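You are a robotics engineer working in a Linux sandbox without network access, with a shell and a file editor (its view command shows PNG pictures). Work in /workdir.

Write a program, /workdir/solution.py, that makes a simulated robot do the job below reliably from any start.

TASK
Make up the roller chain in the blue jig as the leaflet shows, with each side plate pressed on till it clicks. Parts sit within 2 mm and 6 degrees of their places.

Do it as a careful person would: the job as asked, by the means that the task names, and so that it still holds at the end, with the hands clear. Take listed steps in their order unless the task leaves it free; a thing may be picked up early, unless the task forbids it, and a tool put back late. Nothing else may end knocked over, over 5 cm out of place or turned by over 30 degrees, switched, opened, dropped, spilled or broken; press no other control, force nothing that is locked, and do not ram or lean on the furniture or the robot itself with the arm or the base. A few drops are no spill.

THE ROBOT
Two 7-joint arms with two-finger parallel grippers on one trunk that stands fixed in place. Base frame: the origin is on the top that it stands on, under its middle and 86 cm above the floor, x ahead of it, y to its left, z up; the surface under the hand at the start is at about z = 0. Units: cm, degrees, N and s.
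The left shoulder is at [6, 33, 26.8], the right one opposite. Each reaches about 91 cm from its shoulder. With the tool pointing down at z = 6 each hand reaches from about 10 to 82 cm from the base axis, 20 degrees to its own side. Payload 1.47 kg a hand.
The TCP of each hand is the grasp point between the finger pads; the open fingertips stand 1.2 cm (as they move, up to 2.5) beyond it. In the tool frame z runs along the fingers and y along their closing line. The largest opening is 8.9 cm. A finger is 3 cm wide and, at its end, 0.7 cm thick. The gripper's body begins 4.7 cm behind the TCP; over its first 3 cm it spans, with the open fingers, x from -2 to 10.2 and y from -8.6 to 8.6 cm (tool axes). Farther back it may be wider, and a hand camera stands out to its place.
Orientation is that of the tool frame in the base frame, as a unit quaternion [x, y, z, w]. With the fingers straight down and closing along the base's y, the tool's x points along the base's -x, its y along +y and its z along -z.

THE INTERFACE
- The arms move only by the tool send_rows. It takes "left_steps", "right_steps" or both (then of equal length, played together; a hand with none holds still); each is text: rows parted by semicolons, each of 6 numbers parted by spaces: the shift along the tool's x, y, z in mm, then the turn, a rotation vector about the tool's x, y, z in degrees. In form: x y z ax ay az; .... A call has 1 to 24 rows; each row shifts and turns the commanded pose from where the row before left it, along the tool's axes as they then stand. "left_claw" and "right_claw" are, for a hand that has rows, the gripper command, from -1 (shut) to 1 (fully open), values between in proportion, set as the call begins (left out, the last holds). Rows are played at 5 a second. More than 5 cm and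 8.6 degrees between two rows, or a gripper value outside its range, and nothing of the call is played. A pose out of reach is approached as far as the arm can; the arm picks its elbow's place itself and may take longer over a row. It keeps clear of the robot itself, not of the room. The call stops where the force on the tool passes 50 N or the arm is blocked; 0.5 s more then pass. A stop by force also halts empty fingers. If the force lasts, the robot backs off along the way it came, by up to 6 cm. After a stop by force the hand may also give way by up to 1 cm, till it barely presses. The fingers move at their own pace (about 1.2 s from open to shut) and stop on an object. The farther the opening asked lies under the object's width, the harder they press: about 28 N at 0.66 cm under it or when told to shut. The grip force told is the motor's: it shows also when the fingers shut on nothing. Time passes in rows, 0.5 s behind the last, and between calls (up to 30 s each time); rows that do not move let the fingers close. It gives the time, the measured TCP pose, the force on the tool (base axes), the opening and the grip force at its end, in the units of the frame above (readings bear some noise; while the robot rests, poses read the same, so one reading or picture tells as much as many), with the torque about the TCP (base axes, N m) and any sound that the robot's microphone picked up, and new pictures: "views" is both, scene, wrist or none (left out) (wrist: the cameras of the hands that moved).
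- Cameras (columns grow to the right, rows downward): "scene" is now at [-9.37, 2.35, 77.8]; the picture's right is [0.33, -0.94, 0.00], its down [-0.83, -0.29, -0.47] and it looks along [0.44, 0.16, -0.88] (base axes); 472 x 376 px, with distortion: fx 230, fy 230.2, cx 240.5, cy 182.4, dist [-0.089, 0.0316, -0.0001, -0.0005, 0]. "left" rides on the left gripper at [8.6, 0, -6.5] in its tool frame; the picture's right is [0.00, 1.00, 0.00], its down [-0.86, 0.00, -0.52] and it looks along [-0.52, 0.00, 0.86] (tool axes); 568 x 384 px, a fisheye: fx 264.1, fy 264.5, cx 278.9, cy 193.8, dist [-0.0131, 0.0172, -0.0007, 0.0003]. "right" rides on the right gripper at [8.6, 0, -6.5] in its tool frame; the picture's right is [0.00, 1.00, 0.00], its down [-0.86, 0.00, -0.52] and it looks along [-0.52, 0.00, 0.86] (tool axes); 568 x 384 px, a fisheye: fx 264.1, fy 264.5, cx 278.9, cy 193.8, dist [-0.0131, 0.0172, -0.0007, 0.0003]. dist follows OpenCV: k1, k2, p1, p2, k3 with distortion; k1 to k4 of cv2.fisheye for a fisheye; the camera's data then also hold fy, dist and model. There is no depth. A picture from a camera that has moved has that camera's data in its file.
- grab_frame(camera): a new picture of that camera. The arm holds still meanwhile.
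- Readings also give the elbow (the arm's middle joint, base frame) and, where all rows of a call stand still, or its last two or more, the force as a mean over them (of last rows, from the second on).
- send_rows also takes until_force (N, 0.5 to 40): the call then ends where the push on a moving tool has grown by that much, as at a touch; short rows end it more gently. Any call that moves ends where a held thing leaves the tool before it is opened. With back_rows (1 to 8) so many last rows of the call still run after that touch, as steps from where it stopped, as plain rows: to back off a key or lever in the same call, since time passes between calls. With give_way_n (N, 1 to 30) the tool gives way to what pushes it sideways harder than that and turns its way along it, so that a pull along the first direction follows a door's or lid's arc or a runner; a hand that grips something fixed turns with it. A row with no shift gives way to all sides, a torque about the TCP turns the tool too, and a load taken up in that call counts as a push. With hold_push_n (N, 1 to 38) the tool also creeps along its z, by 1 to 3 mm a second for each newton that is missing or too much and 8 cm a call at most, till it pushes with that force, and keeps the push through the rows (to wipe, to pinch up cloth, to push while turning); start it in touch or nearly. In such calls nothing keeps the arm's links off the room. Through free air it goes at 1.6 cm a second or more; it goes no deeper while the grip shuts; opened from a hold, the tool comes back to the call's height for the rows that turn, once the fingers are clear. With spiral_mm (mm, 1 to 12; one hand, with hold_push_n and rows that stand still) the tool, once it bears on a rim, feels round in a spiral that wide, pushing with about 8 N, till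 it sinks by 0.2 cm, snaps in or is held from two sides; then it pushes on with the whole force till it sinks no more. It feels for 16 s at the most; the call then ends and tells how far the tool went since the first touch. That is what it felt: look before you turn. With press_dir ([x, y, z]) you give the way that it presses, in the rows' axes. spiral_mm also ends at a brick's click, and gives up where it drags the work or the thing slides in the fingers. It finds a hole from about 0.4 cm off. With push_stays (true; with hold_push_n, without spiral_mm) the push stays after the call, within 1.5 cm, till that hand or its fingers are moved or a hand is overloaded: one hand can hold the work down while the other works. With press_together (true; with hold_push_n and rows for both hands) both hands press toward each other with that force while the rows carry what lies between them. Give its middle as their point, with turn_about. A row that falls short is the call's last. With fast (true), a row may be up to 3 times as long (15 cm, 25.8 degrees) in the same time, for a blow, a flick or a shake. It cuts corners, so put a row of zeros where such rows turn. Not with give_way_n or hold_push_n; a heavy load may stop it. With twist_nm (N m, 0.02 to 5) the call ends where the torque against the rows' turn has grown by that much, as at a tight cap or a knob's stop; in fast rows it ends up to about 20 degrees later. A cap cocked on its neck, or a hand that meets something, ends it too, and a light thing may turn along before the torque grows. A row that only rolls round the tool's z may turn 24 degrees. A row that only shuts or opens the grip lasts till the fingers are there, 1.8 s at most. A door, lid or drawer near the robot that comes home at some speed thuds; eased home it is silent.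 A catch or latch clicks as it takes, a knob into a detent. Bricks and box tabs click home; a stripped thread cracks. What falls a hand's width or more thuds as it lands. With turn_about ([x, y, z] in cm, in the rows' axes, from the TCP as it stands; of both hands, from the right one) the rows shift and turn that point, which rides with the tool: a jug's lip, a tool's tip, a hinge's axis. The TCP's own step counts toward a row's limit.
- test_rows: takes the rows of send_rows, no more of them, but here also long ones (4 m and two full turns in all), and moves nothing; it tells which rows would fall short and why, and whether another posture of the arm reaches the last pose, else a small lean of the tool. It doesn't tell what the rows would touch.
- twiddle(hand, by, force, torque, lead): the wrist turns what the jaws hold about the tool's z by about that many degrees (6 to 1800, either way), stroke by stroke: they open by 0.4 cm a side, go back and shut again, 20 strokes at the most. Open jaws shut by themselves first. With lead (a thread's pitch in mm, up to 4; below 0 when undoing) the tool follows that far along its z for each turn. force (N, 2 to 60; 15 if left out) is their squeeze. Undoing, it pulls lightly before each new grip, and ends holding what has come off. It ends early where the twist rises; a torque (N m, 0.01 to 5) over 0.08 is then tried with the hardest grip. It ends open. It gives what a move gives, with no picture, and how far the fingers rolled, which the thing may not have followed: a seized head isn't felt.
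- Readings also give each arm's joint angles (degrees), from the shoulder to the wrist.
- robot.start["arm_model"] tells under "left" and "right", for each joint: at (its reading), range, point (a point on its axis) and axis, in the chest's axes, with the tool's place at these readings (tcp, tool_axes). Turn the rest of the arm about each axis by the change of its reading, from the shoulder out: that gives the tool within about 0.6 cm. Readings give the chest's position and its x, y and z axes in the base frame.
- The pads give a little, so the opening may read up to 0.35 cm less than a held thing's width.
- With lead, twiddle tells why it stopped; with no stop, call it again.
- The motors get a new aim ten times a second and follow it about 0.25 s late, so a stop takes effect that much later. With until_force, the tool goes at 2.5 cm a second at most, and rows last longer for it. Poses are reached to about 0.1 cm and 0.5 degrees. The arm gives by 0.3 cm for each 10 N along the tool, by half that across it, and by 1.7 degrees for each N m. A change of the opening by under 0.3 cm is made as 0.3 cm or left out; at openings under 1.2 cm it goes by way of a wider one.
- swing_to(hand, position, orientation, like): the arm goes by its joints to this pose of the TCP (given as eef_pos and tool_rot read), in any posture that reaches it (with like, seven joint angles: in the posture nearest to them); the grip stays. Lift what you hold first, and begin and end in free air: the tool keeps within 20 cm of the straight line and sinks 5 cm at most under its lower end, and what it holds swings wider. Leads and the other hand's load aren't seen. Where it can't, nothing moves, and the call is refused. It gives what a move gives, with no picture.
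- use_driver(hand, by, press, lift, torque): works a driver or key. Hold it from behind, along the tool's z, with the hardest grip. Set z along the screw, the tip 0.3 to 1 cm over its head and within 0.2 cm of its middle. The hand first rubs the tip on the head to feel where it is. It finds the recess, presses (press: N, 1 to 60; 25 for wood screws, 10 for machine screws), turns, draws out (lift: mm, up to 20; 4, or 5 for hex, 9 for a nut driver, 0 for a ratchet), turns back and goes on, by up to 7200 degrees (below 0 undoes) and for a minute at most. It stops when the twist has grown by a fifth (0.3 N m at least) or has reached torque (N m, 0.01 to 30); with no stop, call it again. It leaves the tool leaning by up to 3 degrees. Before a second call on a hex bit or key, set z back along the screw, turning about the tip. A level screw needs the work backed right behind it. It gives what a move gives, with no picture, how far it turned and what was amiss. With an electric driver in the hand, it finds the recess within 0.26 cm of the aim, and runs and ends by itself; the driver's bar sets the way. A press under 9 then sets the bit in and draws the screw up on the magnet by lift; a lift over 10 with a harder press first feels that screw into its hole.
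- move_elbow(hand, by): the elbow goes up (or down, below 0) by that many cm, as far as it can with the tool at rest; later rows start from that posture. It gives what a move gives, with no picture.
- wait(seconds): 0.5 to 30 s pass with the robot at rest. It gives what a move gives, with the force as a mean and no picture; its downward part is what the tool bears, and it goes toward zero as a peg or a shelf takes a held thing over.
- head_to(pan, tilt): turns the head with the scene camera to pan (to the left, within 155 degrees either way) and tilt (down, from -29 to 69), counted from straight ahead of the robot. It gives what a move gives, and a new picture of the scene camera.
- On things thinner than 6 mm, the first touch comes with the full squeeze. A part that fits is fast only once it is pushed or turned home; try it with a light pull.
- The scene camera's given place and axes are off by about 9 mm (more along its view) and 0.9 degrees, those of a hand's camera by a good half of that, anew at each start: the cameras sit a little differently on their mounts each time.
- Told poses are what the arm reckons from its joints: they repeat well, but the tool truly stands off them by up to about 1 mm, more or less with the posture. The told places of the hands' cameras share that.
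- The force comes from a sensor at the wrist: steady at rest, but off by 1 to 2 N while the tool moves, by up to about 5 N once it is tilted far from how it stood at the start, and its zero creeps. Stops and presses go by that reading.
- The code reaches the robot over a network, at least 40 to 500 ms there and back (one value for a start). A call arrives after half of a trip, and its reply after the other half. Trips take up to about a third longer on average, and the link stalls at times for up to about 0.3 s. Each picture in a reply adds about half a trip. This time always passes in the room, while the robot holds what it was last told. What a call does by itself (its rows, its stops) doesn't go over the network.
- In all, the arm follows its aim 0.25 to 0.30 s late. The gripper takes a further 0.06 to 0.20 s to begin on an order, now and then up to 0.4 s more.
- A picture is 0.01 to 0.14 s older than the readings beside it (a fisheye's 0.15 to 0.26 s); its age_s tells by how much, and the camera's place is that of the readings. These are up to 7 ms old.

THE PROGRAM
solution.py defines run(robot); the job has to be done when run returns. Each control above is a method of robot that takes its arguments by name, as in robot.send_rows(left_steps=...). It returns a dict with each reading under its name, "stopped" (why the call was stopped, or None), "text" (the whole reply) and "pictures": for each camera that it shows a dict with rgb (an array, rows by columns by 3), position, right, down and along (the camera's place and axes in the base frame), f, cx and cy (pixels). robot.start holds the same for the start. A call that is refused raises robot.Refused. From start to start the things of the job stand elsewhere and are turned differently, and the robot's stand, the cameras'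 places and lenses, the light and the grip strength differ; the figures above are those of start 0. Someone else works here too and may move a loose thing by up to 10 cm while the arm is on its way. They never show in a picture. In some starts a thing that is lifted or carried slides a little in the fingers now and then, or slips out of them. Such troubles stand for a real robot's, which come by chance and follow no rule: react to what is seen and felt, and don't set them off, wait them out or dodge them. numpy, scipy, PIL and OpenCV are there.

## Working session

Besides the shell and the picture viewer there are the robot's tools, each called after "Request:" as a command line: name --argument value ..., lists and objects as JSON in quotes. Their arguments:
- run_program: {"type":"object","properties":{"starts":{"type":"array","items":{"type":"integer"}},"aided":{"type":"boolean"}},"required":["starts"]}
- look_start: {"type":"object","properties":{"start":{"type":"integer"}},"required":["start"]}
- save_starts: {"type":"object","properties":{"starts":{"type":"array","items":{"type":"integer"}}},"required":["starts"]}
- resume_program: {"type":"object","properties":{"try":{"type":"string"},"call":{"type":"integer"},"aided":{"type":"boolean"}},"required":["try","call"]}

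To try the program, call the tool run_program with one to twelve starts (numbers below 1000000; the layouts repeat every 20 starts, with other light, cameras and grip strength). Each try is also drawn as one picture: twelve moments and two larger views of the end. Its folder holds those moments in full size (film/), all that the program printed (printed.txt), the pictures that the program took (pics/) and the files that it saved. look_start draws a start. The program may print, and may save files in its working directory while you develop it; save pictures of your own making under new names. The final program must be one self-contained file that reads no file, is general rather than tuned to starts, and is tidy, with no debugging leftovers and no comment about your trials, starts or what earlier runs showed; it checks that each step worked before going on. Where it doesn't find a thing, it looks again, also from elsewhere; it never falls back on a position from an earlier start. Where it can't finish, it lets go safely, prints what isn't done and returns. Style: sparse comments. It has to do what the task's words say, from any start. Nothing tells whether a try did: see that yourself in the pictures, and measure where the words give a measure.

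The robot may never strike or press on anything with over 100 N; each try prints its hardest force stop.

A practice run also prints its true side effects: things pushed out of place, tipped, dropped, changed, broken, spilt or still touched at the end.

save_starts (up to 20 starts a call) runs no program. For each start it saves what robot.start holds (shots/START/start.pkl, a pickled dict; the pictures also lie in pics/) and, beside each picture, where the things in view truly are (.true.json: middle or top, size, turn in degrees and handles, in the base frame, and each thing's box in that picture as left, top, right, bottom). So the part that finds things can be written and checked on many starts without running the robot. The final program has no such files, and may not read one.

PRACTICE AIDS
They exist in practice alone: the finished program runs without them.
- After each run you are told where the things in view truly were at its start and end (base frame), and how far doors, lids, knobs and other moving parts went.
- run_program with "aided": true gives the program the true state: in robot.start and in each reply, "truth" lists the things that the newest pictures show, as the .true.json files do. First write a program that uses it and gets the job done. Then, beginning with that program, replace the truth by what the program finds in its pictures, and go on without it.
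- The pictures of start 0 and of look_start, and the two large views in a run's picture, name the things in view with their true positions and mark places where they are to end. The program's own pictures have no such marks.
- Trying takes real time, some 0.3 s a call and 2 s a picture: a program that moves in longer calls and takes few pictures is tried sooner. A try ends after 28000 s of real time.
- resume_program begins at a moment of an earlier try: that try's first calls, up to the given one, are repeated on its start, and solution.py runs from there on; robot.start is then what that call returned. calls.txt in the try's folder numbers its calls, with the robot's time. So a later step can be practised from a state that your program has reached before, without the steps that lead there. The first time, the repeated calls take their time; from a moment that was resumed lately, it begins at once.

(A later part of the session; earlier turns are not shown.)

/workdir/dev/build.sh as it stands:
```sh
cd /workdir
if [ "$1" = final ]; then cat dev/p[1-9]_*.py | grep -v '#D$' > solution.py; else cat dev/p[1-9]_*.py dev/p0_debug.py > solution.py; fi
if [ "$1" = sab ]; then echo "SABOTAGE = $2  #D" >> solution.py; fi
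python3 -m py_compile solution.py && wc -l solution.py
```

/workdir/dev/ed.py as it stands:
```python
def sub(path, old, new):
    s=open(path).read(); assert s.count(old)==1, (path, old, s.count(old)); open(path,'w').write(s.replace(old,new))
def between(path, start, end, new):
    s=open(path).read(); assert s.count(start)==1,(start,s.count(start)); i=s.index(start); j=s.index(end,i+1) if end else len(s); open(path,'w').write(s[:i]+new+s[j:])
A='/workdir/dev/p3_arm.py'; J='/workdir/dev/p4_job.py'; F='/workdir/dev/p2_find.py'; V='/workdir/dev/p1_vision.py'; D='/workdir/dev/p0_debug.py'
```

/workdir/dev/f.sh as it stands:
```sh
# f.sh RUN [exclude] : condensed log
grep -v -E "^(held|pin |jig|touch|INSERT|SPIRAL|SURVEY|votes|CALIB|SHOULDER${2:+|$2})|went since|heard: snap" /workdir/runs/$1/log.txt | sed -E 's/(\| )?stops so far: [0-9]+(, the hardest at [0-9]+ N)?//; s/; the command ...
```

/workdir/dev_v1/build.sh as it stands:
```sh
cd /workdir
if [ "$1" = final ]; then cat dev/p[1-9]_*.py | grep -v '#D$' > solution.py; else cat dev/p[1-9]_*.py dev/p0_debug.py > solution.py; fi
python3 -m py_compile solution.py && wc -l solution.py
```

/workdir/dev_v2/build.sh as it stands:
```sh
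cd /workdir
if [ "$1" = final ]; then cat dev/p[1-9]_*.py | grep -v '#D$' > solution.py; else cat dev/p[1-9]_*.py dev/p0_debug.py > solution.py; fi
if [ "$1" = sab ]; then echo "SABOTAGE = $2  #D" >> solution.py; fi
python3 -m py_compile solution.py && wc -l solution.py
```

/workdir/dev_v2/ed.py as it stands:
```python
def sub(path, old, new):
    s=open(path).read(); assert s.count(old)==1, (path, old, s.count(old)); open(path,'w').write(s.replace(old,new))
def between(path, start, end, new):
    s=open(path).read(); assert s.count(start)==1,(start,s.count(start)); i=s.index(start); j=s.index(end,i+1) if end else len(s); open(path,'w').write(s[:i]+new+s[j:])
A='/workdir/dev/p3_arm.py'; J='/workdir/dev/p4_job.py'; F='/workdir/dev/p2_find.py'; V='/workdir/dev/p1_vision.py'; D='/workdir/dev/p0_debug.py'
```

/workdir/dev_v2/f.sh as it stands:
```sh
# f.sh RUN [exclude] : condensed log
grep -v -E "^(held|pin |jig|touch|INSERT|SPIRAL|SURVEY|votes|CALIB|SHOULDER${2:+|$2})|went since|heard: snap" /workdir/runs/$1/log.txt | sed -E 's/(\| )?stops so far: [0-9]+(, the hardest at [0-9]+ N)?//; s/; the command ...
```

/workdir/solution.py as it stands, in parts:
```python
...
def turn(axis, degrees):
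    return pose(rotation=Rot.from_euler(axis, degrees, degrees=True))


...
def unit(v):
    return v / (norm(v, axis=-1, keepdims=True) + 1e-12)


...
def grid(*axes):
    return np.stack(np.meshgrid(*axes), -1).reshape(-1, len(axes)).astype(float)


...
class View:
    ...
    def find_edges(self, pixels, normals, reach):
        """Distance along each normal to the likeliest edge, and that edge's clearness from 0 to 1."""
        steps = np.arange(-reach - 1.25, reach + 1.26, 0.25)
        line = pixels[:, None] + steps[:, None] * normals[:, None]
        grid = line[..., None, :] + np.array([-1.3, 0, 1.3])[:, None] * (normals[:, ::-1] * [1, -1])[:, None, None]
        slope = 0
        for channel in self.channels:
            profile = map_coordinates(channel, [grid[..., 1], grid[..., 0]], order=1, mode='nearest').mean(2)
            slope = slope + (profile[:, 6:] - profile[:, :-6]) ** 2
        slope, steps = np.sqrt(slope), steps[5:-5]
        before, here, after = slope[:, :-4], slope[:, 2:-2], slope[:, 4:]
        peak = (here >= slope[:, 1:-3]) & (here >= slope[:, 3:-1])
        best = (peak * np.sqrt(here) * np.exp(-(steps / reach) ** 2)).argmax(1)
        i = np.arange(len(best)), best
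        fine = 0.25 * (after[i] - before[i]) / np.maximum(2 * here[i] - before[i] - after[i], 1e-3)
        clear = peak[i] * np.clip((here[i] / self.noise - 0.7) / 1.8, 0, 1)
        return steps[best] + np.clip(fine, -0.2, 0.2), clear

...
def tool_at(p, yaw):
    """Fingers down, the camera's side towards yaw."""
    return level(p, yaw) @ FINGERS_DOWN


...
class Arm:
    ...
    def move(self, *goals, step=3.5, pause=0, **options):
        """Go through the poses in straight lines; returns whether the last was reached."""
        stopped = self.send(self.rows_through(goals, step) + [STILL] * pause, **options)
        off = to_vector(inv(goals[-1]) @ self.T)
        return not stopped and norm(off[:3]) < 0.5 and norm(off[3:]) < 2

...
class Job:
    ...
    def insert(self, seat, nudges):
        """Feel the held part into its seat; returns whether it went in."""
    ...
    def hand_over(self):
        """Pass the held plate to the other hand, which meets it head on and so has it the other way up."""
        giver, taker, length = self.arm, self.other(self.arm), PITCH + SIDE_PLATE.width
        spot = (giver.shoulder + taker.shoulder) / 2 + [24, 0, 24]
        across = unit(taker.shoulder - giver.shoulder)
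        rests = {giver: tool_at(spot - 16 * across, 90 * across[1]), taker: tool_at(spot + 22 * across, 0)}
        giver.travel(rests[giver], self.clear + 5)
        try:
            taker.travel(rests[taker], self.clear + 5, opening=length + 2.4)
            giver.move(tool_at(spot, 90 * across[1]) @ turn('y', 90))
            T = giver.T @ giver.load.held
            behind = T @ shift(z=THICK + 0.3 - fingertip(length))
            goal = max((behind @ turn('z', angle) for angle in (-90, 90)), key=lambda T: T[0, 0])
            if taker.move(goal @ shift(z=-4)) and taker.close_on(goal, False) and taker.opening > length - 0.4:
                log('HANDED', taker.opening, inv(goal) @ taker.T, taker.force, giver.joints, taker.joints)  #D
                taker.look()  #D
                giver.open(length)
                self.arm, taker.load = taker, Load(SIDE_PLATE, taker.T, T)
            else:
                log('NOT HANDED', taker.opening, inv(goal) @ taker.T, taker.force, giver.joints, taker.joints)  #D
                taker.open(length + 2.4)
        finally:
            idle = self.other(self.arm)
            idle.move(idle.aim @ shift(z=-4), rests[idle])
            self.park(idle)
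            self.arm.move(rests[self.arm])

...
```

Request:
run_program --starts '[107,0,3]'

```text
start 107: the program ran to its end; ended at 1037 s after 802 calls; force stops 0; side effects: none; picture: runs/016_start107/film.png
truly, at the start (base frame, cm): pin link middle [40.8, 41.0, 4.9], turned -86.0 degrees; pin link middle [33.8, 42.2, 4.9], turned -96.0 degrees; pin link middle [26.8, 41.0, 4.9], turned -87.0 degrees; roller link middle [43.3, 1.0, 4.4], turned -93.0 degrees; roller link middle [37.3, -1.0, 4.4], turned -85.0 degrees; roller link middle [31.3, 1.0, 4.4], turned -88.0 degrees; roller link middle [25.3, -1.0, 4.4], turned -95.0 degrees; side plate middle [25.8, 29.5, 4.2], turned -90.0 degrees; side plate middle [25.8, 21.0, 4.2], turned -90.0 degrees; side plate middle [25.8, 12.5, 4.2], turned -90.0 degrees; bottom second sixteen-drawer parts cabinet drawer middle [61.3, 49.9, 38.9], slid to 0.0 (shut 0.0, open 12.5); wing nut middle [58.4, 32.0, 38.1], turned 102.0 degrees; bottom third sixteen-drawer parts cabinet drawer middle [61.3, 40.2, 38.9], slid to 0.0 (shut 0.0, open 12.5); bottom left sixteen-drawer parts cabinet drawer middle [61.3, 59.6, 38.9], slid to 0.0 (shut 0.0, open 12.5); bottom right sixteen-drawer parts cabinet drawer middle [61.3, 30.5, 38.9], slid to 0.0 (shut 0.0, open 12.5); wing nut middle [61.6, 29.0, 38.1], turned 70.0 degrees
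truly, at the end (base frame, cm): pin link middle [36.4, 15.9, 6.1], turned -91.0 degrees; pin link middle [36.4, 20.9, 6.1], turned -90.0 degrees; pin link middle [36.3, 26.0, 6.1], turned -91.0 degrees; roller link middle [36.4, 18.4, 5.9], turned -91.0 degrees; roller link middle [36.4, 23.5, 5.9], turned -88.0 degrees; roller link middle [36.4, 13.4, 5.9], turned -89.0 degrees; roller link middle [36.4, 28.6, 5.9], turned -90.0 degrees; side plate middle [36.3, 26.1, 7.2], turned 89.0 degrees; side plate middle [36.4, 15.9, 7.2], turned -91.0 degrees; side plate middle [36.4, 20.9, 7.2], turned -90.0 degrees; chain jig middle [36.4, 21.0, 4.8], turned -90.0 degrees; chain parts board middle [34.3, 21.0, 2.0], turned -90.0 degrees; chain leaflet middle [58.0, 18.0, 13.0], turned -90.0 degrees; corded drill middle [39.1, -50.1, 3.1], turned 180.0 degrees; drill trigger middle [37.1, -48.4, 2.3], slid to -0.0 (shut 0.0, open 0.8); burred steel strip middle [41.0, -25.0, 0.3], turned 86.0 degrees
truly, parts that move: bottom second sixteen-drawer parts cabinet drawer slides from 0 (shut) to 125 (open) mm: 0 at the start, 0 to 0 on the way, 0 at the end; bottom third sixteen-drawer parts cabinet drawer slides from 0 (shut) to 125 (open) mm: 0 at the start, 0 to 0 on the way, 0 at the end; bottom left sixteen-drawer parts cabinet drawer slides from 0 (shut) to 125 (open) mm: 0 at the start, 0 to 0 on the way, 0 at the end; bottom right sixteen-drawer parts cabinet drawer slides from 0 (shut) to 125 (open) mm: 0 at the start, 0 to 0 on the way, 0 at the end; drill trigger slides from 0 (shut) to 8 (open) mm: -0 at the start, -0 to -0 on the way, -0 at the end; nail slides from 0 (shut) to 36 (open) mm: 0 at the start, 0 to 0 on the way, 0 at the end; drill chuck turns from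 0 (shut) to 360 (open) degrees: 0 at the start, 0 to 0 on the way, 0 at the end

start 0: the program ran to its end; ended at 1174 s after 815 calls; force stops 0; side effects: none; picture: runs/016_start0/film.png
truly, at the start (base frame, cm): pin link middle [35.8, 41.0, 4.9], turned -86.0 degrees; pin link middle [28.8, 42.2, 4.9], turned -96.0 degrees; pin link middle [21.8, 41.0, 4.9], turned -87.0 degrees; roller link middle [38.3, 1.0, 4.4], turned -93.0 degrees; roller link middle [32.3, -1.0, 4.4], turned -85.0 degrees; roller link middle [26.3, 1.0, 4.4], turned -88.0 degrees; roller link middle [20.3, -1.0, 4.4], turned -95.0 degrees; side plate middle [20.8, 29.5, 4.2], turned -90.0 degrees; side plate middle [20.8, 21.0, 4.2], turned -90.0 degrees; side plate middle [20.8, 12.5, 4.2], turned -90.0 degrees; nut middle [53.4, 41.8, 37.6], turned 102.0 degrees; bottom second sixteen-drawer parts cabinet drawer middle [56.3, 49.9, 38.9], slid to 0.0 (shut 0.0, open 12.5); bottom left sixteen-drawer parts cabinet drawer middle [56.3, 59.6, 38.9], slid to 0.0 (shut 0.0, open 12.5); bottom third sixteen-drawer parts cabinet drawer middle [56.3, 40.2, 38.9], slid to 0.0 (shut 0.0, open 12.5); wing nut middle [53.4, 32.0, 38.1], turned 102.0 degrees; bottom right sixteen-drawer parts cabinet drawer middle [56.3, 30.5, 38.9], slid to 0.0 (shut 0.0, open 12.5)
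truly, at the end (base frame, cm): pin link middle [31.4, 15.9, 6.1], turned -91.0 degrees; pin link middle [31.4, 20.9, 6.1], turned -91.0 degrees; pin link middle [31.4, 25.9, 6.1], turned -91.0 degrees; roller link middle [31.4, 18.4, 5.9], turned -90.0 degrees; roller link middle [31.4, 23.5, 5.9], turned -90.0 degrees; roller link middle [31.4, 13.3, 5.9], turned -90.0 degrees; roller link middle [31.4, 28.5, 5.9], turned -90.0 degrees; side plate middle [31.4, 26.0, 7.2], turned 89.0 degrees; side plate middle [31.4, 20.9, 7.2], turned -91.0 degrees; side plate middle [31.4, 15.9, 7.2], turned 89.0 degrees; chain jig middle [31.4, 20.9, 4.8], turned -90.0 degrees; chain parts board middle [29.3, 21.0, 2.0], turned -90.0 degrees; chain leaflet middle [53.0, 18.0, 13.0], turned -90.0 degrees; corded drill middle [34.1, -50.1, 3.1], turned 180.0 degrees; burred steel strip middle [36.0, -25.0, 0.3], turned 86.0 degrees; drill trigger middle [32.0, -48.4, 2.3], slid to -0.0 (shut 0.0, open 0.8)
truly, parts that move: bottom second sixteen-drawer parts cabinet drawer slides from 0 (shut) to 125 (open) mm: 0 at the start, 0 to 0 on the way, 0 at the end; bottom left sixteen-drawer parts cabinet drawer slides from 0 (shut) to 125 (open) mm: 0 at the start, 0 to 0 on the way, 0 at the end; bottom third sixteen-drawer parts cabinet drawer slides from 0 (shut) to 125 (open) mm: 0 at the start, 0 to 0 on the way, 0 at the end; bottom right sixteen-drawer parts cabinet drawer slides from 0 (shut) to 125 (open) mm: 0 at the start, 0 to 0 on the way, 0 at the end; nail slides from 0 (shut) to 36 (open) mm: 0 at the start, 0 to 0 on the way, 0 at the end; drill chuck turns from 0 (shut) to 360 (open) degrees: 0 at the start, 0 to 0 on the way, 0 at the end; drill trigger slides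 from 0 (shut) to 8 (open) mm: -0 at the start, -0 to -0 on the way, -0 at the end

start 3: the program ran to its end; ended at 1354 s after 870 calls; force stops 0; side effects: none; picture: runs/016_start3/film.png
truly, at the start (base frame, cm): pin link middle [40.8, 51.0, 4.9], turned -86.0 degrees; pin link middle [33.8, 52.2, 4.9], turned -96.0 degrees; pin link middle [26.8, 51.0, 4.9], turned -87.0 degrees; roller link middle [43.3, 11.0, 4.4], turned -93.0 degrees; roller link middle [37.3, 9.0, 4.4], turned -85.0 degrees; roller link middle [31.3, 11.0, 4.4], turned -88.0 degrees; roller link middle [25.3, 9.0, 4.4], turned -95.0 degrees; side plate middle [25.8, 39.5, 4.2], turned -90.0 degrees; side plate middle [25.8, 31.0, 4.2], turned -90.0 degrees; side plate middle [25.8, 22.5, 4.2], turned -90.0 degrees; wing nut middle [58.4, 42.1, 38.1], turned 102.0 degrees; bottom right sixteen-drawer parts cabinet drawer middle [61.3, 40.5, 38.9], slid to 0.0 (shut 0.0, open 12.5); bottom third sixteen-drawer parts cabinet drawer middle [61.3, 50.2, 38.9], slid to 0.0 (shut 0.0, open 12.5); chain jig middle [36.3, 31.0, 4.8], turned -90.0 degrees; chain parts board middle [34.3, 31.0, 2.0], turned -90.0 degrees; chain leaflet middle [58.0, 28.0, 13.0], turned -90.0 degrees
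truly, at the end (base frame, cm): pin link middle [36.4, 26.0, 6.1], turned -91.0 degrees; pin link middle [36.4, 31.1, 6.1], turned -91.0 degrees; pin link middle [36.4, 36.2, 6.1], turned -91.0 degrees; roller link middle [36.4, 38.7, 5.9], turned -88.0 degrees; roller link middle [36.4, 28.6, 5.9], turned -91.0 degrees; roller link middle [36.4, 23.5, 5.9], turned -89.0 degrees; roller link middle [36.4, 33.6, 5.9], turned -90.0 degrees; side plate middle [36.4, 26.0, 7.2], turned -91.0 degrees; side plate middle [36.4, 36.2, 7.2], turned -91.0 degrees; side plate middle [36.4, 31.1, 7.2], turned 89.0 degrees; chain jig middle [36.4, 31.1, 4.8], turned -90.0 degrees; chain parts board middle [34.3, 31.0, 2.0], turned -90.0 degrees; corded drill middle [39.1, -40.1, 3.1], turned -180.0 degrees; chain leaflet middle [58.0, 28.0, 13.0], turned -90.0 degrees; drill trigger middle [37.1, -38.4, 2.3], slid to -0.0 (shut 0.0, open 0.8); wing nut middle [58.4, 42.1, 38.1], turned 102.0 degrees
truly, parts that move: bottom right sixteen-drawer parts cabinet drawer slides from 0 (shut) to 125 (open) mm: 0 at the start, 0 to 0 on the way, 0 at the end; bottom third sixteen-drawer parts cabinet drawer slides from 0 (shut) to 125 (open) mm: 0 at the start, 0 to 0 on the way, 0 at the end; drill trigger slides from 0 (shut) to 8 (open) mm: -0 at the start, -0 to -0 on the way, -0 at the end; drill chuck turns from 0 (shut) to 360 (open) degrees: 0 at the start, 0 to 0 on the way, 0 at the end; nail slides from 0 (shut) to 36 (open) mm: 0 at the start, 0 to 0 on the way, 0 at the end; bottom second sixteen-drawer parts cabinet drawer slides from 0 (shut) to 125 (open) mm: 0 at the start, 0 to 0 on the way, 0 at the end
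```

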